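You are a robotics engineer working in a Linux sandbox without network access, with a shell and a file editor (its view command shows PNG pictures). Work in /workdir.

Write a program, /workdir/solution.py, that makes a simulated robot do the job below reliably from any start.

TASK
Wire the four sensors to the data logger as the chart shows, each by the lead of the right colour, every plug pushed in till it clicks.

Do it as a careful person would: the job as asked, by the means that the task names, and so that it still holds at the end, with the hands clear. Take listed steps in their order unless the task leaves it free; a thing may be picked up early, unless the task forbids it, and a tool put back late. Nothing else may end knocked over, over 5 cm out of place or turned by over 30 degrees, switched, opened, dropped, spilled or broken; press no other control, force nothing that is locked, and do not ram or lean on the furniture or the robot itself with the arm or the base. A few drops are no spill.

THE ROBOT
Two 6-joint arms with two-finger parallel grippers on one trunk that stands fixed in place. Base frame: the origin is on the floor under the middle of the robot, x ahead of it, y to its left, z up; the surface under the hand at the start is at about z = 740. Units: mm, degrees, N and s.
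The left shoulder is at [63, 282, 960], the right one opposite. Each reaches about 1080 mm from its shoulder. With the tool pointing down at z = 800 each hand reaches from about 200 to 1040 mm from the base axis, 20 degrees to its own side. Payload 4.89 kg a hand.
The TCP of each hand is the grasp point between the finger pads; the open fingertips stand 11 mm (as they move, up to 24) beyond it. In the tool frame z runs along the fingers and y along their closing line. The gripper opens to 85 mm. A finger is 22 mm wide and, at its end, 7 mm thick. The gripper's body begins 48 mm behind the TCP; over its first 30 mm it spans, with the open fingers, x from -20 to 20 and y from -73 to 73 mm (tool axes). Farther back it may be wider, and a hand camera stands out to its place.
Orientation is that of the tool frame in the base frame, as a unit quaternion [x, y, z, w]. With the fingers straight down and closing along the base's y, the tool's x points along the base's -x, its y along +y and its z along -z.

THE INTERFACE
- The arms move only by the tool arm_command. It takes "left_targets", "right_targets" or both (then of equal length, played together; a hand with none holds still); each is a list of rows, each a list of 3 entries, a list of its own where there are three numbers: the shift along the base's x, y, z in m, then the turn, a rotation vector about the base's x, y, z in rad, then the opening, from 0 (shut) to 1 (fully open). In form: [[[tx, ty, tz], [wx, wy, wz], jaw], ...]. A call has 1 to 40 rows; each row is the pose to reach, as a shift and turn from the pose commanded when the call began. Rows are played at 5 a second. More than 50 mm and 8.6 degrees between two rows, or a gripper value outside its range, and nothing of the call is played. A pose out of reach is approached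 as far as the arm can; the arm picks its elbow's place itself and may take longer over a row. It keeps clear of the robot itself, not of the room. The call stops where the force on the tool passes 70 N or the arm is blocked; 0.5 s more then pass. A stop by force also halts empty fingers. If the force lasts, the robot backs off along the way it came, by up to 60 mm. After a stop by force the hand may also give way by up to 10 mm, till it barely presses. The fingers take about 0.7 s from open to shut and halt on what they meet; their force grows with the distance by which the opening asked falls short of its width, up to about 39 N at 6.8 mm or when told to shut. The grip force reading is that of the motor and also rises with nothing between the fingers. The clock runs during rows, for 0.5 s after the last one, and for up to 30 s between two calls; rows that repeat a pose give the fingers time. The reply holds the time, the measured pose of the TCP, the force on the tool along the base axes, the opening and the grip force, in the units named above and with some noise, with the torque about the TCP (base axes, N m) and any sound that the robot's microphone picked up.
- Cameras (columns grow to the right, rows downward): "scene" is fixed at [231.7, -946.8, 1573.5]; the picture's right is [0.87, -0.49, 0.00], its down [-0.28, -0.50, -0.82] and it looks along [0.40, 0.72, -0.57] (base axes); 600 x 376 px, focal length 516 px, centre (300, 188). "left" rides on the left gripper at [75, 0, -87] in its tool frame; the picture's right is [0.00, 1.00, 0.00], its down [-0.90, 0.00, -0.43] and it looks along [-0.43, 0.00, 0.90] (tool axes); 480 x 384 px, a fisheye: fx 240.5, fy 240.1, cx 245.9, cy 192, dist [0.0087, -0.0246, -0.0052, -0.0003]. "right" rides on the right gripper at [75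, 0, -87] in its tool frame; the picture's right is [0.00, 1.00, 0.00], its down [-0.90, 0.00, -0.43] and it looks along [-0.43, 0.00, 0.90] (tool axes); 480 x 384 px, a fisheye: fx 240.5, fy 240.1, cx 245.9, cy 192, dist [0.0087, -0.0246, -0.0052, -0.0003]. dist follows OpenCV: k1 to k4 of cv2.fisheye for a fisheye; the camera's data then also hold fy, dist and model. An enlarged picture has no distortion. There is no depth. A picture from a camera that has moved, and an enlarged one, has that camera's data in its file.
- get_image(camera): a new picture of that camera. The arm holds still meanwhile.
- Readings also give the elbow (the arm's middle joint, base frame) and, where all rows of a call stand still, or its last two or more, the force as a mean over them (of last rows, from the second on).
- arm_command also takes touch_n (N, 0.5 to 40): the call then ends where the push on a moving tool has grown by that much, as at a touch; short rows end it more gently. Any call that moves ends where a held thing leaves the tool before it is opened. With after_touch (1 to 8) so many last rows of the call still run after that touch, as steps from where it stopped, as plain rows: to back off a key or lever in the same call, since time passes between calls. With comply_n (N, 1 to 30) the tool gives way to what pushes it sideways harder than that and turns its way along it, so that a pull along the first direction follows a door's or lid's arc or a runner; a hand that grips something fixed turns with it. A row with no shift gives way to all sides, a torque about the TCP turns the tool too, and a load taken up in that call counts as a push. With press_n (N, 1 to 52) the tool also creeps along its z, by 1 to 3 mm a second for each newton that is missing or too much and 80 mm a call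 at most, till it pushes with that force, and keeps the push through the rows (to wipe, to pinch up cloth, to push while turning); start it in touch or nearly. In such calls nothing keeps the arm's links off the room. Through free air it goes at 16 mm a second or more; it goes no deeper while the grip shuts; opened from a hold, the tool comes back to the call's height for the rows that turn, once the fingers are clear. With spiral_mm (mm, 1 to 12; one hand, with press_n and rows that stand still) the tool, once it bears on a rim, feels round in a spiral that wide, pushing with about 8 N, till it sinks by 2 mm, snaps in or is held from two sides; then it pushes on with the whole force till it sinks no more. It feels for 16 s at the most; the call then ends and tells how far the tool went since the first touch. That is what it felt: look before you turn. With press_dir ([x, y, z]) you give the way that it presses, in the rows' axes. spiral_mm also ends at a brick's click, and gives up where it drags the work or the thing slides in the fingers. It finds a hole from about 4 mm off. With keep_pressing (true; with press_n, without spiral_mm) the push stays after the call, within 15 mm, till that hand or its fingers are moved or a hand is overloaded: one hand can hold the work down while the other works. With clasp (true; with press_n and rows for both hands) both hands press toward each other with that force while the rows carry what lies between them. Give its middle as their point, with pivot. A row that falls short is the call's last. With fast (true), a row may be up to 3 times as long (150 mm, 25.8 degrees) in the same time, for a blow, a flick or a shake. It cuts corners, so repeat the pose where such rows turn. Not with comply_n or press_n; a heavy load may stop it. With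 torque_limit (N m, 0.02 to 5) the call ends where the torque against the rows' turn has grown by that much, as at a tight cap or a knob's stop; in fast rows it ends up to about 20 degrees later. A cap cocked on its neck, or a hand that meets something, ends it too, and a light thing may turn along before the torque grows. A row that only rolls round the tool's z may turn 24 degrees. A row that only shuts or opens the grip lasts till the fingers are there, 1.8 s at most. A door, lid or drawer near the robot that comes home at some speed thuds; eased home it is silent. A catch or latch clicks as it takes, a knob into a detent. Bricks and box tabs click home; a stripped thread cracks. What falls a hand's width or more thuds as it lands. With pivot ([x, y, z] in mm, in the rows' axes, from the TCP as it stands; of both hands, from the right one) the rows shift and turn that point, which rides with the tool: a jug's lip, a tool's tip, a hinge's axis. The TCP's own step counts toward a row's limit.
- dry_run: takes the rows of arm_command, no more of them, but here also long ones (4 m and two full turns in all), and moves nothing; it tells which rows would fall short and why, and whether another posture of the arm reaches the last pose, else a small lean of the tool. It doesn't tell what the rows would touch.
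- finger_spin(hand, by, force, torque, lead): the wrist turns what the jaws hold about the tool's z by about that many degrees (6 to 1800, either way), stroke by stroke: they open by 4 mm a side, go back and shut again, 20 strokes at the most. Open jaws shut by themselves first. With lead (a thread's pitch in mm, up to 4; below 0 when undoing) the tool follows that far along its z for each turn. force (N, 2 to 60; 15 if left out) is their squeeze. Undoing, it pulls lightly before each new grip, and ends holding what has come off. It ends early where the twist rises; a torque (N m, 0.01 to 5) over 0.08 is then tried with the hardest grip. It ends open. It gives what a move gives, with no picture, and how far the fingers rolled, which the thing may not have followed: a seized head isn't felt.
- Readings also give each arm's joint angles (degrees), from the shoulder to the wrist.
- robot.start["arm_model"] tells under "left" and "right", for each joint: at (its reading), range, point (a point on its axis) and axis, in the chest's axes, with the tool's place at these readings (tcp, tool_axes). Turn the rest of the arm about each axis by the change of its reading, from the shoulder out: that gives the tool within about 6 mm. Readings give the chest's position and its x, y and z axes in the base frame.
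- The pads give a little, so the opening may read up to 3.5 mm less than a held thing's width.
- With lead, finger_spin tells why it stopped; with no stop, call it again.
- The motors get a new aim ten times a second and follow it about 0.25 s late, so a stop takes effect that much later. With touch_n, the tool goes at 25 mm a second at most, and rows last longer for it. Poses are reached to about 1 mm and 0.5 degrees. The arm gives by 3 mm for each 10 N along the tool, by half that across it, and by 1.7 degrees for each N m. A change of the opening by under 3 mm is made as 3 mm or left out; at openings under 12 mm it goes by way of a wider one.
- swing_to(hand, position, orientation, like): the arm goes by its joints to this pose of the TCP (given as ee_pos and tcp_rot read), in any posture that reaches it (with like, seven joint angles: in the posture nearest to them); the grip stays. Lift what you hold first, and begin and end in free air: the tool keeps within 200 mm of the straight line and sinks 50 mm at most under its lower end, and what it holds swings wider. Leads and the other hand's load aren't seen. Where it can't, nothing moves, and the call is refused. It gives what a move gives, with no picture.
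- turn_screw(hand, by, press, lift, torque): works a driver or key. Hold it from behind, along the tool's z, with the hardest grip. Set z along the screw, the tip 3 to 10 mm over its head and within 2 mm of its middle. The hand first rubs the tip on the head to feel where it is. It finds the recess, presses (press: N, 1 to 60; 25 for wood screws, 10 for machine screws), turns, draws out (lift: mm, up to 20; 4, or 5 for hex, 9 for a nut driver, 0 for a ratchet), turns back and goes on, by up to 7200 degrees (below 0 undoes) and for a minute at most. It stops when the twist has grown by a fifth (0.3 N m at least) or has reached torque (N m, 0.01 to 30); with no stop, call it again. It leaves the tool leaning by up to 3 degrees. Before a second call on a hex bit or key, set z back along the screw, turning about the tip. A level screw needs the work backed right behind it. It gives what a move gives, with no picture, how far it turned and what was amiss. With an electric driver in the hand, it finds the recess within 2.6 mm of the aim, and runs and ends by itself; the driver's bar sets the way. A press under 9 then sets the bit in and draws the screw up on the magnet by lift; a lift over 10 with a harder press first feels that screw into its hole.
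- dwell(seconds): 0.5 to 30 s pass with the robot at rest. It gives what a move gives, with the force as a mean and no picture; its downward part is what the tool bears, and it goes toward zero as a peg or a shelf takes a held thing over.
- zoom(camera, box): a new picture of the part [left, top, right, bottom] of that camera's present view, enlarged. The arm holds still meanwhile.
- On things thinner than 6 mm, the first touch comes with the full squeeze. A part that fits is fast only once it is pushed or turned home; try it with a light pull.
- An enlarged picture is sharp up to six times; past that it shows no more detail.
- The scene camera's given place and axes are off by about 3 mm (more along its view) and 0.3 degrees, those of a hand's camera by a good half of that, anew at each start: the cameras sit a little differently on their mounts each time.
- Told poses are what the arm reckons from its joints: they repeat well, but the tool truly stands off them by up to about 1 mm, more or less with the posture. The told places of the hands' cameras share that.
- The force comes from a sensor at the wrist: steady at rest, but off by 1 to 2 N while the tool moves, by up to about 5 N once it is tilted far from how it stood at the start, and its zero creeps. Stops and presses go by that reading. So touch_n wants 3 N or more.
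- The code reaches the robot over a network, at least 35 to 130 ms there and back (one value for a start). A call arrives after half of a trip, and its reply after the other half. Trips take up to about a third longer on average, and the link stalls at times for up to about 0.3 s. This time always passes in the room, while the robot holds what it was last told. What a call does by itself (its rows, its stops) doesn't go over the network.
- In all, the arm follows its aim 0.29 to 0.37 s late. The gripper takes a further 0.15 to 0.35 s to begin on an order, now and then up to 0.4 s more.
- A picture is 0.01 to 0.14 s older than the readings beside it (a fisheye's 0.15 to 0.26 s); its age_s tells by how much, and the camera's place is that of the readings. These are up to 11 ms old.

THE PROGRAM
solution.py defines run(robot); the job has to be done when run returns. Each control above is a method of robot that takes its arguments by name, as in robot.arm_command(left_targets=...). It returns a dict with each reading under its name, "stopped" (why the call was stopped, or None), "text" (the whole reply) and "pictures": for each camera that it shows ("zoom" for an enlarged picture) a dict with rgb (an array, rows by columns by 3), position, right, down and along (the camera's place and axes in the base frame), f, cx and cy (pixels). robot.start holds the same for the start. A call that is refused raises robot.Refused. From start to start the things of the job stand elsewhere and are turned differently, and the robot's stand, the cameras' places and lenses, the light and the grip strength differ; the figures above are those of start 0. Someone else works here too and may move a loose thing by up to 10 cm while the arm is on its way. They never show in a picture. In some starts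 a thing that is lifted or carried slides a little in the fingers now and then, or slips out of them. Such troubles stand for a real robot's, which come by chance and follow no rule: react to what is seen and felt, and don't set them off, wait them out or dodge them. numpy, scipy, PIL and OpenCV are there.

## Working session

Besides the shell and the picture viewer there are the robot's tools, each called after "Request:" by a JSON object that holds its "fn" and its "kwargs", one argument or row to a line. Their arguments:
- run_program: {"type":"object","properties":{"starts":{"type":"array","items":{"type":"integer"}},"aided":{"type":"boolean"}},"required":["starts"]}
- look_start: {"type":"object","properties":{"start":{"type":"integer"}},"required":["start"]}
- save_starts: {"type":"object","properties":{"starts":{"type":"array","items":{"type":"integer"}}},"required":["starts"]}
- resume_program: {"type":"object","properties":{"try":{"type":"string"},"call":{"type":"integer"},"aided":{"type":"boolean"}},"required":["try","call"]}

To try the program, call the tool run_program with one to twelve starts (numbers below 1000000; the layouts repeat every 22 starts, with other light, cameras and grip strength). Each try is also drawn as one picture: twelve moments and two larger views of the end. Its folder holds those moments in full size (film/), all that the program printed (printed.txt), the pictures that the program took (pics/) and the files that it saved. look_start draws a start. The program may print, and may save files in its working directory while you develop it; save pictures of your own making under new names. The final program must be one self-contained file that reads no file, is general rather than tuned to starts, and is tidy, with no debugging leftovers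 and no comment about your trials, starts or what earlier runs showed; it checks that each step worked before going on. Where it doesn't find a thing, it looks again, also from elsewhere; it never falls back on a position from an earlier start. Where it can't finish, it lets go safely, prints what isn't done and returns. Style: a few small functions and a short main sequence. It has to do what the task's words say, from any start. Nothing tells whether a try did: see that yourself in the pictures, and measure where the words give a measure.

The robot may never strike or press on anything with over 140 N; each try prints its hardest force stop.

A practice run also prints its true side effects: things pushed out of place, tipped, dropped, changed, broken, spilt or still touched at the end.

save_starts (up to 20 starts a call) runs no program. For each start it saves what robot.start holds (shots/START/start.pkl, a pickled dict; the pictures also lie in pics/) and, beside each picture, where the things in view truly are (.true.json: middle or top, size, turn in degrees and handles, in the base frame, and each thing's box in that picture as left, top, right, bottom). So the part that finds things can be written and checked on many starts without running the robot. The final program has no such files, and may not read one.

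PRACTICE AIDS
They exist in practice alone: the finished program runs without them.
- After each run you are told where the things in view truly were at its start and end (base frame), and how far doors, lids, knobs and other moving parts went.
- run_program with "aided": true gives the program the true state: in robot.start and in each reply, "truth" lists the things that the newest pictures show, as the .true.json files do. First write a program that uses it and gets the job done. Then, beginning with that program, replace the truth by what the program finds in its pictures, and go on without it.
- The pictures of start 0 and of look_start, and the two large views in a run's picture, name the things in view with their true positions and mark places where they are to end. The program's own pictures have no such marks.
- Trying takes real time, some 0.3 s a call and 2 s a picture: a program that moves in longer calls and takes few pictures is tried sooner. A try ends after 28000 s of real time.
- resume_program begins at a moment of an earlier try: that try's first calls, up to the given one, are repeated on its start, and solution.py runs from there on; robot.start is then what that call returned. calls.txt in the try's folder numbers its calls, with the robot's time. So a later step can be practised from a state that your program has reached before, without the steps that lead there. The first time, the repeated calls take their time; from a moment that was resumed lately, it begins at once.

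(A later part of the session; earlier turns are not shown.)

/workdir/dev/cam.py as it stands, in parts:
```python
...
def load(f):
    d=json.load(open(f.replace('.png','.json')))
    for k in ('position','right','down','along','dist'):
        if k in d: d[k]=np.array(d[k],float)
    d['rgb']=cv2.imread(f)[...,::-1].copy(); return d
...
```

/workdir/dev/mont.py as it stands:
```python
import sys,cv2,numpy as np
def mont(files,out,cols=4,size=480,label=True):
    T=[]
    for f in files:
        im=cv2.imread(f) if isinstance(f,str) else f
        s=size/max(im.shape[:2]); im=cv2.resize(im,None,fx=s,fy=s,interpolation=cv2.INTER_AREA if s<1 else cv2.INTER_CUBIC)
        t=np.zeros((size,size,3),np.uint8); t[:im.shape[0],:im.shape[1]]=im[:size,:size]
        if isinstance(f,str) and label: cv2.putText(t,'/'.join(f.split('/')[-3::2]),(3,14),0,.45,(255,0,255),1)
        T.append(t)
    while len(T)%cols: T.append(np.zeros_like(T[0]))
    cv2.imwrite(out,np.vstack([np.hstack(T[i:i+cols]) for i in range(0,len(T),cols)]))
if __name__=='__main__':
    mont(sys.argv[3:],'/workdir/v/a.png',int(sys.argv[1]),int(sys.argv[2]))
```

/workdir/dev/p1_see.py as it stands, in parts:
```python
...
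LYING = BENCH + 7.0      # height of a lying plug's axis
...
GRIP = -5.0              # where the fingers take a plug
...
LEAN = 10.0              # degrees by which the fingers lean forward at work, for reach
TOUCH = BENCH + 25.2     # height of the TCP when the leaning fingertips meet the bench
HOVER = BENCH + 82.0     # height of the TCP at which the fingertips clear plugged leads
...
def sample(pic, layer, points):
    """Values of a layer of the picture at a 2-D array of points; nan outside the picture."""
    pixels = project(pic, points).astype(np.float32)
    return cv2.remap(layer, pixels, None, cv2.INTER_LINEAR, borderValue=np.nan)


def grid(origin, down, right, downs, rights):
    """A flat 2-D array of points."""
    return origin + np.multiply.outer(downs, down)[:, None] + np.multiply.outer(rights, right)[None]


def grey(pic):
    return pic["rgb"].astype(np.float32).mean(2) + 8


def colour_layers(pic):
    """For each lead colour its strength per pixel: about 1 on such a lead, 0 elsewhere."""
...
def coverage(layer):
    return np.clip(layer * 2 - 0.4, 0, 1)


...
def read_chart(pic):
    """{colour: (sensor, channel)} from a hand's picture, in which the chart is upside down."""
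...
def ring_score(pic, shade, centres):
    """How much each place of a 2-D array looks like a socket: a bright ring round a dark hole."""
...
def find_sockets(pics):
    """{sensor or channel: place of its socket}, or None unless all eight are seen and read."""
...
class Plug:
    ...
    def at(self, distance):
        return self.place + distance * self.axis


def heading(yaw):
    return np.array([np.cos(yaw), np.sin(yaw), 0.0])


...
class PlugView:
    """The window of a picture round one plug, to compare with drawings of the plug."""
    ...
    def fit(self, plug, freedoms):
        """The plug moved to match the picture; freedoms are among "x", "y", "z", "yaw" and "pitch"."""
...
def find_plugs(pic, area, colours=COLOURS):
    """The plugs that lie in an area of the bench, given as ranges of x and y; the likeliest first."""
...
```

View /workdir/v/b.png

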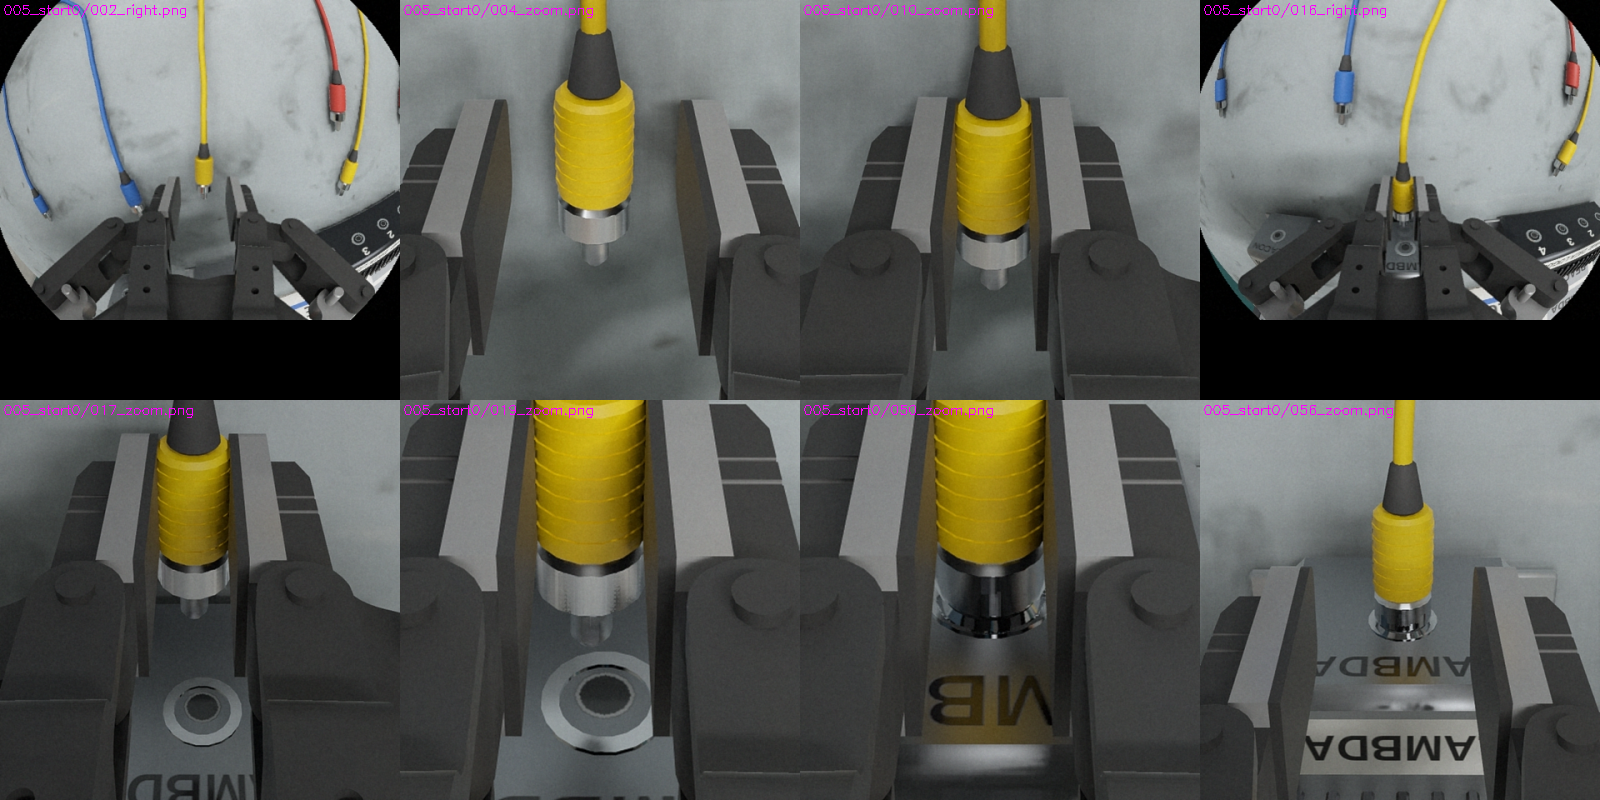

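View /workdir/v/a.png

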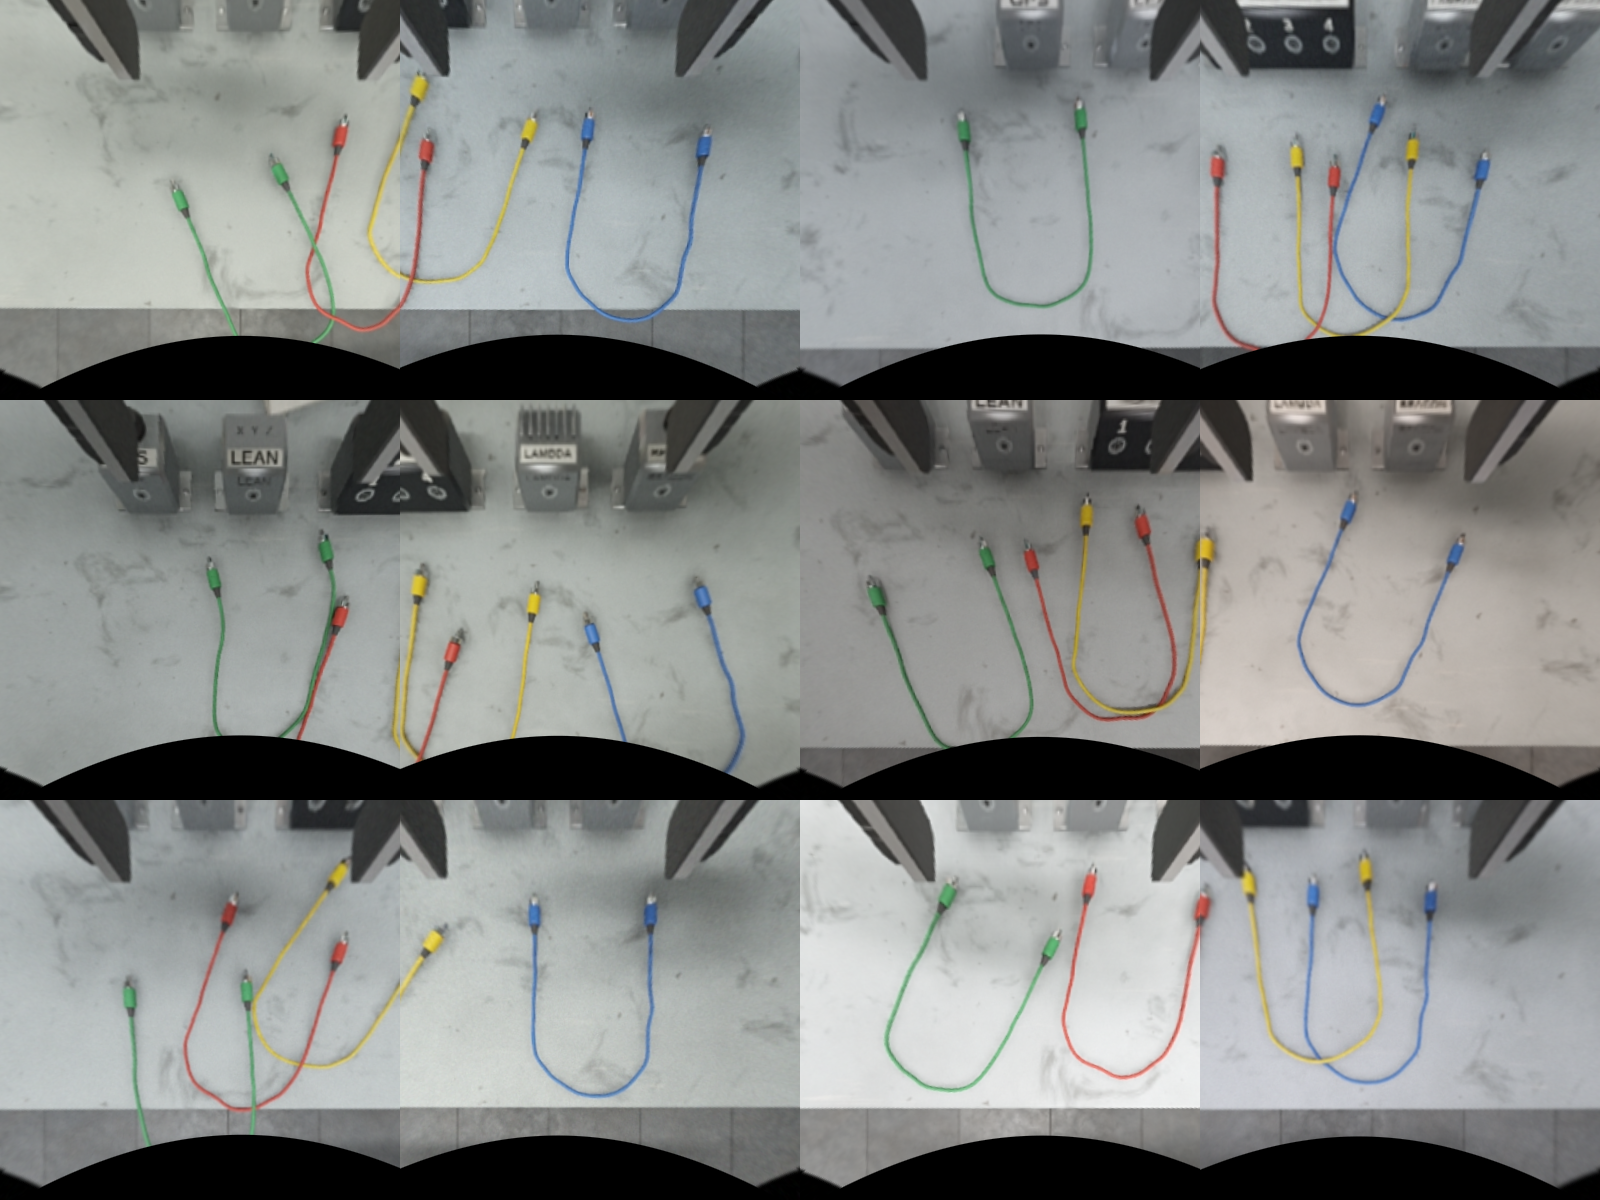

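```bash
cd /workdir && cat dev/e1.py | head -40; grep -h -i -m6 "reach\|short" runs/00[246]*/printed.txt | cut -c1-400 | head -20; head -c 1500 runs/005_start0/calls.txt
```

```text
def run(robot):
    a = Arm(robot, 'right'); l = Arm(robot,'left')
    rep = a.go([740,-60,900], tool(0,20)); a.show(); print(rep['text']); print(rep.keys(), list(rep['pictures']))
    r = robot.get_image(camera='right'); print(r['text'])
    r = robot.zoom(camera='right', box=[120,100,360,292]); print(r['text']); print({k:(v if k!='rgb' else v.shape) for k,v in r['pictures']['zoom'].items()})
    a.go([800,-60,830], tool(0,30)); a.show()
    robot.get_image(camera='right')
    r=robot.zoom(camera='right', box=[160,160,320,288]);  print({k:(v if k!='rgb' else v.shape) for k,v in r['pictures']['zoom'].items()})
    a.go([800,-200,830], tool(0,30)); a.show()
    robot.get_image(camera='right')
    robot.zoom(camera='right', box=[160,160,320,288])
    a.go([780,-223,800], tool(0,0)); a.show()
    robot.get_image(camera='right')
    robot.zoom(camera='right', box=[186,140,306,236])
    a.go([780,-154,800], tool(0,0)); a.show()
    robot.get_image(camera='right')
    robot.zoom(camera='right', box=[186,140,306,236])
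    a.go([700,-154,900], tool(0,0)); a.show()
1 2.5 s arm_command
2 2.5 s get_image
3 3.4 s arm_command
4 3.5 s zoom
5 5.5 s arm_command
6 6.7 s arm_command
7 8.0 s arm_command
8 9.7 s arm_command
9 9.8 s zoom
10 10.7 s arm_command
11 10.7 s get_image
12 10.8 s zoom
13 12.5 s arm_command
14 12.6 s get_image
15 12.6 s zoom
16 13.9 s arm_command
17 14.0 s zoom
18 15.3 s arm_command
19 16.6 s arm_command
20 17.8 s arm_command
21 19.1 s arm_command
22 19.2 s zoom
23 20.5 s arm_command
24 21.8 s arm_command
25 23.0 s arm_command
26 24.3 s arm_command
27 24.4 s zoom
28 25.7 s arm_command
29 27.0 s arm_command
30 28.2 s arm_command
31 29.5 s arm_command
32 29.6 s zoom
33 30.9 s arm_command
34 32.1 s arm_command
35 33.4 s arm_command
36 34.7 s arm_command
37 34.8 s zoom
38 36.1 s arm_command
39 37.4 s arm_command
40 38.6 s arm_command
41 39.9 s arm_command
42 40.0 s zoom
43 40.0 s zoom
44 41.3 s arm_command
45 44.1 s arm_command
46 44.1 s zoom
47 45.2 s arm_command
48 45.3 s zoom
```

```bash
cd /workdir && cat > dev/p2_hand.py <<'E'


# ---------------------------------------------------------------- hands

class Mishap(Exception):
    """A step did not work out."""


def posture(yaw=0.0, lean=LEAN):
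    """The fingers pointing down, turned by yaw (rad), their tips leaning forward by so many degrees."""
    return Rotation.from_euler("ZY", [yaw, -np.radians(lean)]) * Rotation.from_quat([0, 1, 0, 0])


class Hand:
    def __init__(self, robot, side):
        self.robot, self.side = robot, side
        self.outward = Y if side == "left" else -Y
        self.jaw = 85.0
        self.read(robot.start)

    def read(self, reply):
        self.place = np.array(reply[f"{self.side}_ee_pos"])
        self.turn = Rotation.from_quat(reply[f"{self.side}_tcp_rot"])
        self.force = np.array(reply[f"{self.side}_force"])
        self.opening = reply[f"{self.side}_opening"]

    def row(self, place, turn):
        return [((place - self.place) / 1000).tolist(), (turn * self.turn.inv()).as_rotvec().tolist(), self.jaw / 85]

    def rows(self, place, turn, step=45.0):
        """A straight move, in steps of about that many mm."""
        shift, swing, jaw = map(np.array, self.row(place, turn))
        count = min(int(max(np.linalg.norm(shift) * 1000 / step, np.linalg.norm(swing) / 0.14)) + 1, 38)
        return [[(shift * k / count).tolist(), (swing * k / count).tolist(), float(jaw)] for k in range(1, count + 1)]

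    def command(self, rows, **options):
        reply = self.robot.arm_command(**{f"{self.side}_targets": rows}, **options)
        self.read(reply)
        #DEV log(" ", self.side[0], reply["t"], self.place, "F", self.force, "open", self.opening, options, (reply["stopped"] or "")[:110], [l for l in reply["text"].split("\n") if not l.startswith(("left", "right", "chest", "t:", "stopped"))])
        return reply

    def move(self, place, turn=None, step=45.0):
        """Goes to a pose through free air and settles there."""
        rows = self.rows(place, self.turn if turn is None else turn, step)
        stopped = self.command(rows + rows[-1:])["stopped"]
        if stopped or np.linalg.norm(self.place - place) > 6:
            raise Mishap(stopped or "a pose was not reached")

    def feel(self, shift, force, step=2.0):
        """Goes slowly till the push grows by that force."""
        return self.command(self.rows(self.place + shift, self.turn, step), touch_n=force)

    def set_jaw(self, opening):
        self.jaw = opening
        self.command([self.row(self.place, self.turn)] * 2)

    def reaches(self, poses):
        reply = self.robot.dry_run(**{f"{self.side}_targets": [self.row(*pose) for pose in poses]})
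        #DEV log("dry", self.side, {k: v for k, v in reply.items() if k != "pictures"})
        return "short" not in reply["text"]

    def picture(self, box=None):
        if box:
            return self.robot.zoom(camera=self.side, box=box)["pictures"]["zoom"]
        return self.robot.get_image(camera=self.side)["pictures"][self.side]


def move_both(hands, middle, spread, lean):
    """Puts the open hands to either side of a point."""
    for hand in hands:
        hand.jaw = 85.0
    rows = [hand.rows(np.add(middle, spread * hand.outward), posture(0, lean)) for hand in hands]
    count = max(map(len, rows)) + 1
    left, right = (own + own[-1:] * (count - len(own)) for own in rows)
    reply = hands[0].robot.arm_command(left_targets=left, right_targets=right)
    for hand in hands:
        hand.read(reply)
E
cat > dev/devhead.py <<'E'


np.set_printoptions(precision=1, suppress=True, linewidth=200)
likeness_log, patch_log = [], []
def log(*a):
    with open("log.txt", "a") as f:
        print(*a, file=f)
E
cat > dev/e4.py <<'E'

def run(robot):
    hands=[Hand(robot,'left'),Hand(robot,'right')]; h=hands[1]
    h.reaches([(np.array([800,-100,800.]),posture())])
    h.reaches([(np.array([800,-100,800.]),posture()),(np.array([900,300,800.]),posture()),(np.array([800,-100,800.]),posture())])
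    h.reaches([(np.array([600,290,1000.]),posture())])
    p=Plug('yellow',np.array([767,-154,LYING]),np.radians(-20))
    h.jaw=26
    h.move(p.at(GRIP-3.5)*[1,1,0]+HOVER*Z,posture(p.yaw))
    pic=h.picture(); p=find_plugs(pic,((740,800),(-190,-120)),['yellow'])[0]; log(p)
    h.move(p.at(GRIP-3.5)*[1,1,0]+(TOUCH+16)*Z,posture(p.yaw))
    h.feel(-22*Z,5); h.move(h.place+1.3*Z); h.set_jaw(0)
    pic=h.picture([181,170,311,300]); q=PlugView(pic,colour_layers(pic),p).fit(p,('x','y','yaw','pitch')); log(q)
    zg=h.place[2]
    h.move(h.place+56*Z)
    h.move(np.array([830,-180.5,zg+56]),posture(),20)
    h.move(np.array([830,-180.5,zg+33]))
    h.picture([181,170,311,300])
    h.move(np.array([842,-180.5,zg+33]))
    h.picture([181,170,311,300])
    h.feel(30*X,6); h.set_jaw(0)
    x=h.place[0]
    log('pull unclicked')
    for k in range(4): h.command([h.row(h.place-1.5*X,h.turn)]*3)
    h.move(np.array([842,-180.5,zg+33]))
    h.feel(30*X,20); h.set_jaw(0)
    log('pull clicked')
    for k in range(14): h.command([[[-.0015,0,0],[0,0,0],0]]*3)
    for off in ([0,3.5,0],[0,-2,-3],[0,0,2.5]):
        h.move(np.array([835,-180.5,zg+33]),posture())
        log('offset',off)
        h.move(np.array([842,-180.5,zg+33])+off,posture())
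        h.picture([181,170,311,300])
        r=h.feel(30*X,20)
        if 'snap' not in r['text']:
            h.move(h.place-3*X)
            h.command([h.row(h.place,h.turn)]*2,press_n=22,spiral_mm=5,press_dir=[1,0,0])
            h.set_jaw(0)
        h.picture([181,170,311,300])
        h.feel(-20*X,40)
E
cat > dev/mk.sh <<'E'
#!/bin/bash
# usage: mk.sh part...   builds a development solution.py
cd /workdir && cat dev/p1_see.py dev/devhead.py dev/p2_hand.py "$@" | sed 's/#DEV //' > solution.py && python3 -c "import ast;ast.parse(open('solution.py').read())"
E
chmod +x dev/mk.sh; dev/mk.sh dev/e4.py
```

```text
(no output)
```

Request:
{"fn": "run_program", "kwargs": {
  "starts": [0]
}}

```text
start 0: the program ran to its end; ended at 88 s after 63 calls; force stops 0; side effects: rig yellow lead b is still touched; picture: runs/008_start0/film.png
truly, at the start (base frame, mm): green lead middle [574.0, 156.0, 742.0]; green plug middle [684.0, 269.0, 747.0], turned -67.0 degrees; green plug middle [717.0, 149.0, 747.0], turned -63.0 degrees; red lead middle [617.0, 45.0, 745.0]; red plug middle [761.0, 75.0, 747.0], turned -101.0 degrees; red plug middle [743.0, -31.0, 747.0], turned -98.0 degrees; yellow lead middle [664.0, -41.0, 743.0]; yellow plug middle [817.0, -23.0, 747.0], turned -111.0 degrees; yellow plug middle [767.0, -154.0, 747.0], turned -110.0 degrees; blue lead middle [623.0, -273.0, 743.0]; blue plug middle [768.0, -223.0, 747.0], turned -98.0 degrees; blue plug middle [748.0, -362.0, 747.0], turned -98.0 degrees
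truly, at the end (base frame, mm): green lead middle [574.0, 156.0, 742.0]; green plug middle [684.0, 269.0, 747.0], turned -67.0 degrees; green plug middle [717.0, 149.0, 747.0], turned -63.0 degrees; red lead middle [618.0, 39.0, 745.0]; red plug middle [762.0, 75.0, 747.0], turned -101.0 degrees; red plug middle [743.0, -34.0, 747.0], turned -89.0 degrees; yellow lead middle [703.0, -91.0, 751.0]; yellow plug middle [818.0, -23.0, 747.0], turned -107.0 degrees; yellow plug middle [850.0, -180.0, 782.0], turned -90.0 degrees; blue lead middle [623.0, -273.0, 743.0]; blue plug middle [768.0, -223.0, 747.0], turned -98.0 degrees; blue plug middle [748.0, -362.0, 747.0], turned -98.0 degrees; wiring chart middle [1132.0, -15.0, 873.0], turned -82.0 degrees
```

```bash
cd /workdir && ls runs/008_start0; cut -c1-420 runs/008_start0/log.txt; python3 dev/mont.py 5 320 runs/008_start0/pics/*zoom.png runs/008_start0/pics/00[1-9]_right.png
```

```text
calls.txt
film
film.png
log.txt
pics
printed.txt
solution.py
dry right {'stopped': None, 'text': 'every row is in reach', 'every row is in reach': ''}
dry right {'stopped': None, 'text': 'right hand would fall short: row 2, 3 (row 2: joint 3 at its end (1 is at the shoulder); short by 188.0 mm and 0.0 degrees; another posture of the arm reaches the last pose)', 'right hand would fall short': 'row 2, 3 (row 2: joint 3 at its end (1 is at the shoulder); short by 188.0 mm and 0.0 degrees; another posture of the arm reaches the last pose)'}
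dry right {'stopped': None, 'text': 'right hand would fall short: row 1 (row 1: the arm would meet the other arm; short by 73.0 mm and 2.0 degrees; no clear posture reaches the last pose from here; it does with the tool turned by [30.0, 0.0, 5.0] degrees about the base axes)', 'right hand would fall short': 'row 1 (row 1: the arm would meet the other arm; short by 73.0 mm and 2.0 degrees; no clear posture reaches the
  r 2.5 [ 758.8 -151.2  821.8] F [ 0.2 -1.4  0. ] open 26.0 {}  []
Plug(colour='yellow', place=array([ 765.3, -155. ,  747. ]), yaw=np.float64(-0.3356315940133055), pitch=0.0, score=np.float64(0.8504463514748429))
  r 3.7 [ 756.9 -151.9  781.3] F [ 0.4 -0.9  0.4] open 26.0 {}  []
  r 6.7 [ 757.3 -151.7  765.5] F [ 1.  -0.9  0.9] open 26.0 {'touch_n': 5} stopped in row 12 (right hand): the force on the tool changed by as much as was asked; the commanded pose now  []
  r 7.8 [ 757.2 -151.7  766.4] F [ 0.7 -1.3  0.3] open 26.0 {}  []
  r 9.4 [ 757.2 -151.7  766.5] F [ 0.6 -1.4  0.6] open 14.0 {}  []
Plug(colour='yellow', place=array([ 765.4, -156. ,  747. ]), yaw=np.float64(-0.3445477397397193), pitch=np.float64(0.017296280383954143), score=np.float64(0.8452241622040186))
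  r 10.9 [ 757.1 -151.8  822.6] F [ 1.2 -1.3 -0.4] open 14.0 {}  []
  r 12.6 [ 830.1 -181.1  822.3] F [ 0.6 -1.1 -0.5] open 14.0 {}  []
  r 13.7 [ 830.1 -179.6  799.8] F [ 1.2 -0.7 -0.4] open 14.0 {}  []
  r 14.8 [ 842.1 -181.1  799. ] F [-0.2 -1.  -0.9] open 14.0 {}  []
  r 17.1 [ 852.2 -180.2  799. ] F [ 2.1 -0.3 -0.5] open 14.0 {'touch_n': 6} stopped in row 8 (right hand): the force on the tool changed by as much as was asked; the commanded pose now l []
  r 18.2 [ 852.  -180.3  799. ] F [ 2.5  1.4 -0.3] open 14.0 {}  []
pull unclicked
  r 19.5 [ 849.8 -180.4  799.2] F [-0.1  1.   0. ] open 14.0 {}  []
  r 20.8 [ 848.7 -180.7  799.1] F [ 0.7 -1.1 -0.8] open 14.0 {}  []
  r 22.1 [ 847.5 -181.2  799.1] F [ 0.8 -0.5 -0.7] open 14.0 {}  []
  r 23.3 [ 846.1 -181.6  800. ] F [ 1.  -1.4 -0.7] open 14.0 {}  []
  r 24.4 [ 841.8 -180.6  798.8] F [ 1.3 -1.5 -0.5] open 14.0 {}  []
  r 27.8 [ 858.4 -180.1  799.4] F [-0.9 -1.6  1.4] open 14.0 {'touch_n': 20} stopped in row 14 (right hand): the force on the tool changed by as much as was asked; the commanded pose now  ['heard: snap']
  r 28.8 [ 858.4 -180.1  799.4] F [ 0.  -1.4  1.6] open 14.0 {}  []
pull clicked
  r 30.1 [ 858.4 -180.1  799.3] F [ 3.8 -1.9 -0.3] open 14.0 {}  []
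  r 31.4 [ 858.2 -180.1  799.2] F [ 7.5 -0.6 -0.8] open 13.6 {}  []
  r 32.7 [ 857.1 -180.1  799.2] F [ 8.7 -1.8 -1.4] open 13.6 {}  []
  r 34.0 [ 855.3 -180.2  799. ] F [ 8.5 -0.8 -1.5] open 13.6 {}  []
  r 35.2 [ 852.  -180.1  799.1] F [ 3.3 -1.6 -0.7] open 13.6 {}  []
  r 36.5 [ 849.3 -180.4  799.1] F [-0.1 -2.1 -0.3] open 13.6 {}  ['heard: pop']
  r 37.8 [ 848.6 -179.5  799.1] F [ 0.7 -0.6 -0.3] open 13.6 {}  []
  r 39.1 [ 847.1 -180.   799.1] F [ 1.1 -0.9 -0.5] open 13.6 {}  []
  r 40.4 [ 845.7 -179.9  798.9] F [ 1.2 -1.5 -0.2] open 13.6 {}  []
  r 41.7 [ 844.2 -180.1  798.6] F [ 1.3 -0.4 -0.4] open 13.6 {}  []
  r 43.0 [ 842.8 -180.5  798.5] F [ 0.9 -1.1 -0.9] open 13.6 {}  []
  r 44.2 [ 841.  -179.5  799.5] F [ 0.9 -0.5 -1.4] open 13.6 {}  []
  r 45.5 [ 839.6 -180.   799.7] F [ 1.6 -1.  -1.2] open 13.6 {}  []
  r 46.8 [ 838.3 -180.3  799.5] F [ 1.3 -0.8 -1.3] open 13.6 {}  []
  r 47.9 [ 834.5 -180.4  798.9] F [ 0.7 -0.8 -0.2] open 13.6 {}  []
offset [0, 3.5, 0]
  r 49.0 [ 841.9 -176.9  799. ] F [ 0.4 -1.5 -0.7] open 13.6 {}  []
  r 51.4 [ 849.1 -176.7  799.6] F [-1.  -0.5  0.6] open 13.6 {'touch_n': 20} stopped in row 9 (right hand): the force on the tool changed by as much as was asked; the commanded pose now l []
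  r 52.4 [ 846.9 -176.7  799.4] F [ 1.   0.1 -0.8] open 13.6 {}  []
  r 60.3 [ 859.7 -181.3  801.3] F [-2.7 -1.   2. ] open 14.0 {'press_n': 22, 'spiral_mm': 5, 'press_dir': [1, 0, 0]} stopped in row 2 (right hand): it sank and bears again, or is held from two sides; the commanded pose is now t ['the right tool went since the first touch: [10.6, -4.7, 1.7]', 'heard: snap']
  r 61.4 [ 859.7 -181.3  801.3] F [-1.  -0.8  1.3] open 14.0 {}  []
  r 64.4 [ 841.  -181.1  800. ] F [ 2.  -0.5 -0.7] open 14.0 {'touch_n': 40}  ['heard: pop']
  r 65.4 [ 834.6 -181.2  800.4] F [ 0.7 -1.3 -0.1] open 14.0 {}  []
offset [0, -2, -3]
  r 66.5 [ 841.5 -181.6  796.1] F [ 0.2 -1.3 -0.3] open 14.0 {}  []
  r 69.0 [ 849.3 -181.5  796.7] F [ 0.1 -0.5  0. ] open 14.0 {'touch_n': 20} stopped in row 9 (right hand): the force on the tool changed by as much as was asked; the commanded pose now l []
  r 70.1 [ 847.1 -181.5  796.7] F [ 0.  -1.2 -0.8] open 14.0 {}  []
  r 74.9 [ 860.1 -180.3  800.3] F [-2.1 -0.8 -0.1] open 14.0 {'press_n': 22, 'spiral_mm': 5, 'press_dir': [1, 0, 0]} stopped in row 2 (right hand): it sank and bears again, or is held from two sides; the commanded pose is now t ['the right tool went since the first touch: [10.5, 1.8, 3.9]', 'heard: snap']
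  r 76.0 [ 860.1 -180.3  800.3] F [-1.1 -0.7 -0.1] open 14.0 {}  []
  r 78.9 [ 840.3 -180.1  800.3] F [ 0.6 -1.6 -0.3] open 14.0 {'touch_n': 40}  ['heard: pop']
  r 80.0 [ 834.8 -180.8  799.5] F [ 0.8 -0.6 -0.2] open 14.0 {}  []
offset [0, 0, 2.5]
  r 81.1 [ 842.4 -180.2  801.8] F [-0.1 -1.2  0.1] open 14.0 {}  []
  r 84.6 [ 859.2 -180.4  799.5] F [-0.2 -1.1 -2.9] open 13.6 {'touch_n': 20} stopped in row 14 (right hand): the force on the tool changed by as much as was asked; the commanded pose now  ['heard: snap']
  r 87.6 [ 839.7 -179.9  801.7] F [ 1.1 -0.7 -0.3] open 14.0 {'touch_n': 40}  ['heard: pop']
```

View /workdir/v/a.png

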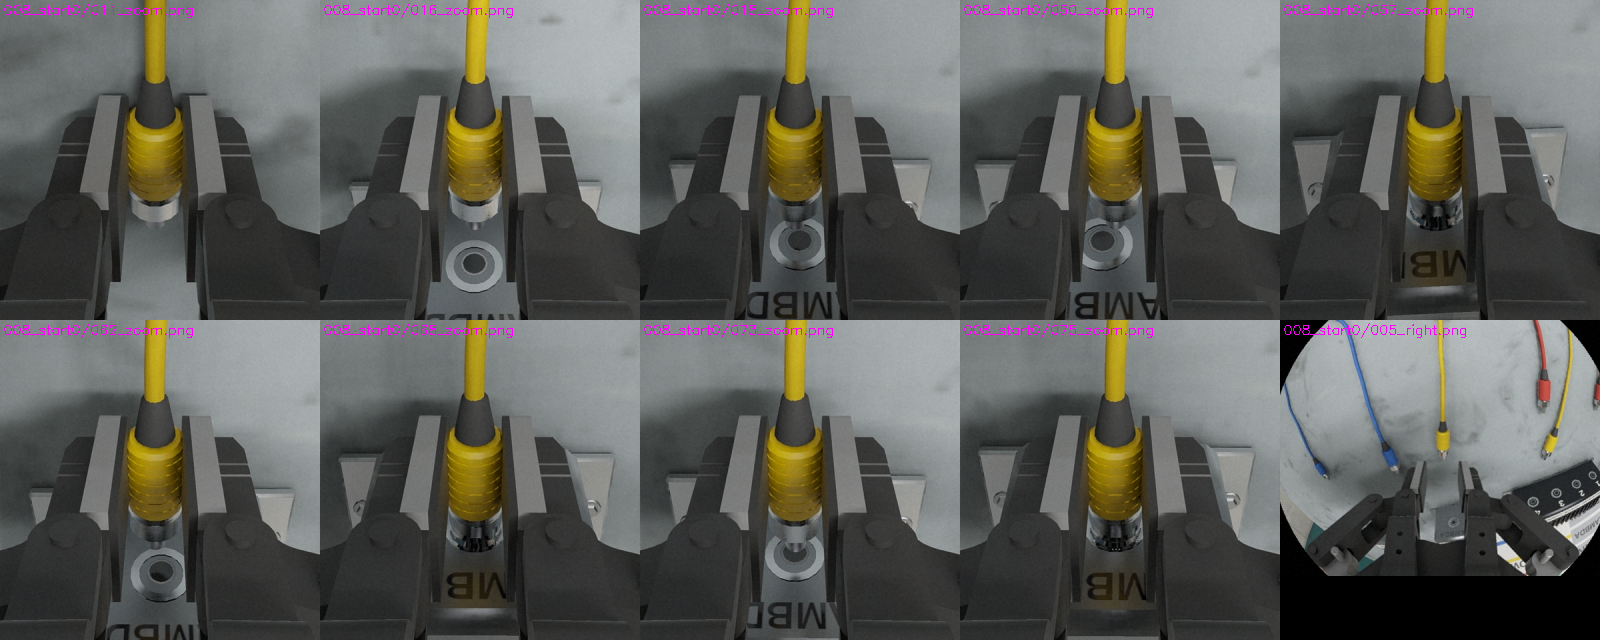

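```bash
cd /workdir/dev && cat > t4.py <<'E'
from t1 import *
for f in sorted(glob.glob('/workdir/runs/008_start0/pics/*zoom.png')):
    p=load(f); shade=np.log(cv2.GaussianBlur(grey(p),(0,0),1.5))
    near=grid(np.array([879,-180,780.]),X,Y,np.arange(-10,10,.25),np.arange(-7,7,.2))
    fine=ndimage.gaussian_filter(ring_score(p,shade,near),1.5)
    R=np.array([p['right'],p['down'],p['along']])
    q0=Plug('yellow',np.array([765.4,-156,747.]),-.3445,0.)
    if f.endswith('011_zoom.png'): rel=R@(q0.place-p['position']); ax=R@q0.axis
    a=R.T@ax; g=Plug('yellow',p['position']+R.T@rel,np.arctan2(a[1],a[0]),np.arcsin(a[2]))
    v=PlugView(p,colour_layers(p),g); t=time.time()
    q=v.fit(g,('x','y','yaw','pitch')); q2=v.fit(g,('x','y','z','yaw','pitch'))
    print(f[-12:],near.reshape(-1,3)[fine.argmax()],round(fine.max(),2),g.place,q.place-g.place,np.degrees([q.yaw,q.pitch]),round(q.score,2),q2.place-g.place,np.degrees([q2.yaw,q2.pitch]),round(time.time()-t,2))
E
python3 t4.py
```

```text
011_zoom.png [ 869. -187.  780.] -1.0 [ 765.42 -156.02  746.99] [ 0.06 -0.01  0.  ] [-19.7    1.32] 0.85 [ 0.48 -0.15 -0.43] [-19.64   1.46] 0.09
016_zoom.png [ 882.  -181.2  780. ] 0.82 [ 838.93 -180.82  780.13] [-0.14 -0.14  0.  ] [-1.14  0.58] 0.82 [ 2.08 -0.26 -1.9 ] [-1.24  2.08] 0.1
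018_zoom.png [ 881.25 -182.2   780.  ] -0.19 [ 851.05 -182.52  779.53] [-0.05 -0.13  0.  ] [-1.05  0.94] 0.83 [ 1.66 -0.27 -1.51] [-1.34  1.77] 0.1
050_zoom.png [ 883.25 -180.4   780.  ] -0.75 [ 851.35 -177.8   779.71] [-0.16 -0.17  0.  ] [-0.45  0.56] 0.83 [ 1.6  -0.15 -1.49] [-0.35  1.67] 0.1
057_zoom.png [ 888.75 -181.6   780.  ] -0.2 [ 867.65 -181.57  780.99] [-0.39 -0.29  0.  ] [-0.86 -3.1 ] 0.82 [ 0.55 -0.29 -0.93] [-0.96 -2.44] 0.1
062_zoom.png [ 882.75 -182.2   780.  ] 0.17 [ 850.69 -183.02  776.45] [-0.18 -0.09  0.  ] [-0.51  0.89] 0.83 [ 0.74 -0.11 -0.84] [-0.5   1.37] 0.08
068_zoom.png [ 873.  -175.8  780. ] -0.38 [ 867.71 -181.43  780.42] [-0.18 -0.23  0.  ] [-0.79 -1.48] 0.83 [ 0.23 -0.26 -0.41] [-0.84 -1.17] 0.09
073_zoom.png [ 882.5 -182.   780. ] 0.28 [ 851.35 -181.35  782.31] [-0.15 -0.01  0.  ] [0.18 2.49] 0.84 [ 2.03 -0.1  -1.88] [0.06 4.05] 0.08
075_zoom.png [ 888.75 -181.8   780.  ] -0.13 [ 867.82 -181.52  779.99] [-0.53 -0.16  0.  ] [-0.51 -0.08] 0.82 [ 0.53 -0.2  -0.9 ] [-0.56  0.83] 0.09
```

```bash
cd /workdir && cat > dev/p2_hand.py <<'E'


# ---------------------------------------------------------------- hands

class Mishap(Exception):
    """A step did not work out."""


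def posture(yaw=0.0, lean=LEAN):
    """The fingers pointing down, turned by yaw (rad), their tips leaning forward by so many degrees."""
    return Rotation.from_euler("ZY", [yaw, -np.radians(lean)]) * Rotation.from_quat([0, 1, 0, 0])


class Hand:
    """One arm. place and turn are the measured pose of its TCP, aim and aimed_turn the commanded one."""

    def __init__(self, robot, side):
        self.robot, self.side = robot, side
        self.outward = Y if side == "left" else -Y
        self.jaw = 85.0
        self.read(robot.start)

    def read(self, reply, goal=None):
        self.place = np.array(reply[f"{self.side}_ee_pos"])
        self.turn = Rotation.from_quat(reply[f"{self.side}_tcp_rot"])
        self.opening = reply[f"{self.side}_opening"]
        self.aim, self.aimed_turn = goal if goal and not reply["stopped"] else (self.place, self.turn)

    def row(self, place, turn):
        return [((place - self.aim) / 1000).tolist(), (turn * self.aimed_turn.inv()).as_rotvec().tolist(), self.jaw / 85]

    def rows(self, place, turn, step=45.0):
        """A straight move in steps of about that many mm, and a row to settle."""
        shift, swing, jaw = self.row(place, turn)
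        count = min(int(max(np.linalg.norm(shift) * 1000 / step, np.linalg.norm(swing) / 0.14)) + 1, 38)
        return [[[s * share for s in shift], [w * share for w in swing], jaw]
                for share in [k / count for k in range(1, count + 1)] + [1.0]]

    def command(self, place, turn, step=45.0, **options):
        reply = self.robot.arm_command(**{f"{self.side}_targets": self.rows(place, turn, step)}, **options)
        self.read(reply, (place, turn))
        #DEV log(" ", self.side[0], reply["t"], self.place, "F", np.array(reply[self.side + "_force"]), "open", self.opening, options or "", (reply["stopped"] or "")[:110], *[l for l in reply["text"].split("\n") if not l.startswith(("left", "right", "chest", "t:", "stopped"))])
        return reply

    def move(self, place, turn=None, step=45.0):
        """Goes to a pose through free air."""
        stopped = self.command(place, self.aimed_turn if turn is None else turn, step)["stopped"]
        if stopped or np.linalg.norm(self.place - place) > 6:
            self.aim, self.aimed_turn = self.place, self.turn
            raise Mishap(stopped or "a pose was not reached")

    def feel(self, shift, force, step=2.0):
        """Goes slowly till the push grows by that force."""
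        return self.command(self.aim + shift, self.aimed_turn, step, touch_n=force)

    def set_jaw(self, opening):
        self.jaw = opening
        self.command(self.aim, self.aimed_turn)

    def reaches(self, poses):
        reply = self.robot.dry_run(**{f"{self.side}_targets": [self.row(*pose) for pose in poses]})
        #DEV "fall short" in reply["text"] and log("dry", self.side, reply["text"])
        return "fall short" not in reply["text"]

    def picture(self, box=None):
        if box:
            return self.robot.zoom(camera=self.side, box=box)["pictures"]["zoom"]
        return self.robot.get_image(camera=self.side)["pictures"][self.side]


def move_both(hands, middle, spread, lean):
    """Puts the open hands to either side of a point."""
    goals = [(np.add(middle, spread * hand.outward), posture(0, lean)) for hand in hands]
    for hand in hands:
        hand.jaw = 85.0
    rows = [hand.rows(*goal) for hand, goal in zip(hands, goals)]
    left, right = (own + own[-1:] * (max(map(len, rows)) - len(own)) for own in rows)
    reply = hands[0].robot.arm_command(left_targets=left, right_targets=right)
    for hand, goal in zip(hands, goals):
        hand.read(reply, goal if np.linalg.norm(reply[f"{hand.side}_ee_pos"] - goal[0]) < 6 else None)
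    #DEV log("both", reply["t"], hands[0].place, hands[1].place, reply["stopped"] or "", *[l for l in reply["text"].split("\n") if not l.startswith(("left", "right", "chest", "t:", "stopped"))])
E
cat > dev/p3_act.py <<'E'


# ---------------------------------------------------------------- looking round

def look_at_chart(hands):
    for middle, spread, lean in (((780, 0, 1140), 170, 36), ((740, -120, 1120), 170, 42), ((740, 120, 1120), 170, 42),
                                 ((720, 0, 1080), 280, 46), ((820, 0, 1160), 150, 30)):
        move_both(hands, middle, spread, lean)
        for hand, box in zip(hands, ([60, 30, 280, 230], [212, 30, 432, 230])):
            chart = read_chart(hand.picture(box))
            if chart:
                return chart
    raise Mishap("the chart could not be read")


def look_at_sockets(hands):
    pics = []
    for middle in ((690, 0, 900), (660, -70, 900), (720, 60, 910), (620, 0, 890)):
        move_both(hands, middle, 190, 48)
        pics += [hand.picture(box) for hand in hands for box in ([65, 110, 285, 200], [207, 110, 427, 200])]
        sockets = find_sockets(pics[-4:]) or find_sockets(pics)
        if sockets:
            return sockets
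    raise Mishap("the sockets could not be found")


def seated(colour, socket):
    return Plug(colour, socket - COLLAR * X, 0.0)


def loose_plugs(pic, area, colours, plugged):
    """The plugs that lie on the bench; those in their sockets, given as plugged, are left out."""
    eye = pic["position"]
    behind = [eye + (plug.place - eye) * (eye[2] - LYING) / (eye[2] - SOCKET) for plug in plugged]
    return [plug for plug in find_plugs(pic, area, colours)
            if plug.score > 0.42 and all(np.linalg.norm(plug.place - place) > 18 for place in behind)]


def crowding(pic, plug):
    """How many square mm of other leads lie where the fingers would come down round a plug."""
    layers = colour_layers(pic)
    across = np.arange(-21.0, 21.5)
    spots = grid(plug.at(GRIP) - 3 * Z, plug.axis, heading(plug.yaw + np.pi / 2), np.arange(-13.0, 16.0), across)
    return sum(np.nansum(sample(pic, coverage(layer), spots) * (np.abs(across) > 12 if colour == plug.colour else 1))
               for colour, layer in layers.items())


def survey(hands, row, colours, plugged, attempt):
    """The loose plugs on the bench, each with its crowding."""
    shift = ((-165, 0, 170), (-110, 60, 150), (-230, -60, 200))[attempt % 3]
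    move_both(hands, row + shift, 190, 5)
    plugs = []
    for hand in hands:
        pic = hand.picture()
        area = ((row[0] - 400, row[0] + 20), (hand.place[1] - 330, hand.place[1] + 330))
        plugs += [(plug, pic) for plug in loose_plugs(pic, area, colours, plugged)]
    kept = []
    for plug, pic in sorted(plugs, key=lambda seen: abs(seen[0].place[1] - seen[1]["position"][1]) / 2000 - seen[0].score):
        if all(other.colour != plug.colour or np.linalg.norm(other.place - plug.place) > 25 for other, _ in kept):
            kept.append((plug, crowding(pic, plug)))
    #DEV for plug, crowd in kept: log("   seen", plug.colour, plug.place, round(np.degrees(plug.yaw)), round(plug.score, 2), round(crowd))
    return kept


def choose(plugs, sockets, wanted):
    """The next plug and the name of its socket: one that lies free, and whose lead will spare the others."""
    def cost(job):
        plug, crowd, name = job
        start, end = sockets[name] - 70 * X, plug.at(-170)
        path = np.linspace(start, end, 40)[:, :2]
        covered = sum(np.interp(np.linalg.norm(path - other.place[:2], axis=1).min(), (20, 50), (1, 0))
                      for other, _ in plugs if other is not plug)
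        return min(crowd, 30) / 3 + covered - plug.score

    jobs = []
    for colour in set(wanted.values()):
        names = sorted((name for name in wanted if wanted[name] == colour), key=lambda name: sockets[name][1])
        ends = sorted([seen for seen in plugs if seen[0].colour == colour][:len(names)], key=lambda seen: seen[0].place[1])
        if len(ends) < len(names):
            names = [min(names, key=lambda name: abs(sockets[name][1] - plug.place[1])) for plug, _ in ends]
        jobs += [(*end, name) for end, name in zip(ends, names)]
    if not jobs:
        raise Mishap("no loose plug was found")
    plug, _, name = min(jobs, key=cost)
    return plug, name


# ---------------------------------------------------------------- one plug

IN_HAND = [181, 170, 311, 300]


def over(plug, height):
    """The pose of the hand over a plug."""
    return np.append(plug.at(GRIP - 3.5)[:2], height), posture(plug.yaw)


def choose_hand(hands, plug, socket, row):
    """The hand that reaches both plug and socket; the other one makes room."""
    for hand, other in (hands, hands[::-1]) if socket[1] > row[1] else (hands[::-1], hands):
        other.move(np.array([row[0] - 300, 0, 1000]) + 430 * other.outward, posture(0, 5))
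        if hand.reaches([over(plug, HOVER), over(plug, TOUCH - 5), (socket - 10 * X + 20 * Z, posture())]):
            return hand
    raise Mishap("no hand reaches the plug and its socket")


def look_closely(hand, plug, plugged):
    """Hovers over a plug and finds it anew."""
    hand.jaw = 24.0
    for _ in range(3):
        hand.move(*over(plug, HOVER))
        pic = hand.picture()
        area = [(centre - 40, centre + 40) for centre in plug.place[:2]]
        found = loose_plugs(pic, area, [plug.colour], plugged)
        if not found:
            break
        last, plug = plug, found[0]
        #DEV log("   close", plug.place, round(np.degrees(plug.yaw)), round(plug.score, 2), round(crowding(pic, plug)))
        if np.linalg.norm(plug.at(20) - last.at(20)) < 12:
            return plug, pic
    raise Mishap("the plug is no longer where it was seen")


def see_in_hand(hand, guess):
    """The held plug as the hand's camera shows it, and that picture."""
    pic = hand.picture(IN_HAND)
    plug = PlugView(pic, colour_layers(pic), guess).fit(guess, ("x", "y", "yaw", "pitch"))
    #DEV log("   in hand", plug.place, plug.place - guess.place, np.degrees([plug.yaw, plug.pitch]), round(plug.score, 2))
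    if plug.score < 0.6 or not 11 < hand.opening < 16:
        raise Mishap("the plug is not in the fingers")
    return plug, pic


def pick(hand, plug):
    """Grips a lying plug. Gives a function that tells where it is from then on."""
    hand.move(*over(plug, TOUCH + 20))
    hand.feel(-26 * Z, 5)
    #DEV log("   touch", round(hand.place[2] - TOUCH, 1))
    hand.move(hand.aim + 1.3 * Z)
    hand.set_jaw(0.0)
    plug, _ = see_in_hand(hand, plug)
    place, axis = hand.turn.inv().apply([plug.place - hand.place, plug.axis])

    def carried():
        x, y, z = hand.turn.apply(axis)
        return Plug(plug.colour, hand.place + hand.turn.apply(place), np.arctan2(y, x), np.arcsin(z))
    return carried


def line_up(hand, carried, socket):
    """Brings the held plug's pin before the socket. Gives the TCP's x at which the plug will be home."""
    hand.move(np.append(hand.aim[:2], HOVER), step=20)
    offset = (posture() * hand.turn.inv()).apply(hand.place - carried().at(TIP))
    stand_off = socket - 20 * X + offset
    hand.move(np.append(stand_off[:2], HOVER), posture(), step=20)
    hand.move(stand_off, step=20)
    expected = carried()
    plug, pic = see_in_hand(hand, expected)
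    near = grid(socket, X, Y, np.arange(-10, 10, 0.25), np.arange(-7, 7, 0.2))
    score = ndimage.gaussian_filter(ring_score(pic, np.log(cv2.GaussianBlur(grey(pic), (0, 0), 1.5)), near), 1.5)
    ring = near.reshape(-1, 3)[score.argmax()]
    #DEV log("   ring", ring, ring - socket, round(score.max(), 2))
    if score.max() < 0:
        ring = socket
    lined_up = hand.place + ring - plug.at(TIP)
    hand.move(lined_up - 7 * X)
    return lined_up[0] + TIP - COLLAR


def push_home(hand, home):
    """Pushes the plug in till it clicks, feeling for the hole if the pin meets the rim."""
    clicked = "snap" in hand.feel((home + 14 - hand.aim[0]) * X, 20)["text"]
    #DEV log("   short", round(home - hand.place[0], 1), clicked)
    if not clicked:
        hand.move(hand.aim - 2 * X)
        clicked = "snap" in hand.command(hand.aim, hand.aimed_turn, press_n=28, spiral_mm=6, press_dir=[1, 0, 0])["text"]
        #DEV log("   short", round(home - hand.place[0], 1), clicked)
    if not clicked:
        hand.feel(-25 * X, 20, step=5)
        raise Mishap("the plug did not click")
    rest = hand.aim
    hand.command(rest + 5 * X, hand.aimed_turn)
    hand.command(rest + 1 * X, hand.aimed_turn)


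def let_go(hand):
    hand.set_jaw(24.0)
    hand.move(np.append(hand.aim[:2] - [8, 0], HOVER + 30))


def put_down(hand, row):
    """Lays down whatever the hand holds, away from the boxes, and takes the hand up."""
    if hand.jaw == 0 and hand.opening > 2:
        hand.command(np.array([min(hand.aim[0], row[0] - 110), hand.aim[1], HOVER]), posture(), step=20)
        hand.feel((TOUCH + 1 - hand.aim[2]) * Z, 5, step=4)
    hand.set_jaw(24.0)
    hand.command(np.append(hand.aim[:2], HOVER + 30), hand.aimed_turn)


def run(robot):
    hands = [Hand(robot, "left"), Hand(robot, "right")]
    chart = look_at_chart(hands)
    sockets = look_at_sockets(hands)
    #DEV log(chart, sockets)
    row = np.median(list(sockets.values()), axis=0)
    wanted = {name: colour for colour, names in chart.items() for name in names}
    plugged, failures = [], 0
    while wanted and failures < 8:
        hand = None
        try:
            plugs = survey(hands, row, set(wanted.values()), plugged, failures)
            plug, name = choose(plugs, sockets, wanted)
            #DEV log("JOB", plug.colour, plug.place, name)
            hand = choose_hand(hands, plug, sockets[name], row)
            plug, pic = look_closely(hand, plug, plugged)
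            carried = pick(hand, plug)
            push_home(hand, line_up(hand, carried, sockets[name]))
            plugged.append(seated(wanted.pop(name), sockets[name]))
            let_go(hand)
        except Mishap as mishap:
            #DEV log("MISHAP", mishap); print(mishap)
            failures += 1
            if hand:
                put_down(hand, row)
    move_both(hands, row + (-90, 0, 150), 190, 10)
    for hand in hands:
        hand.picture()
    print("not done:", wanted)
E
dev/mk.sh dev/p3_act.py
```

```text
(no output)
```

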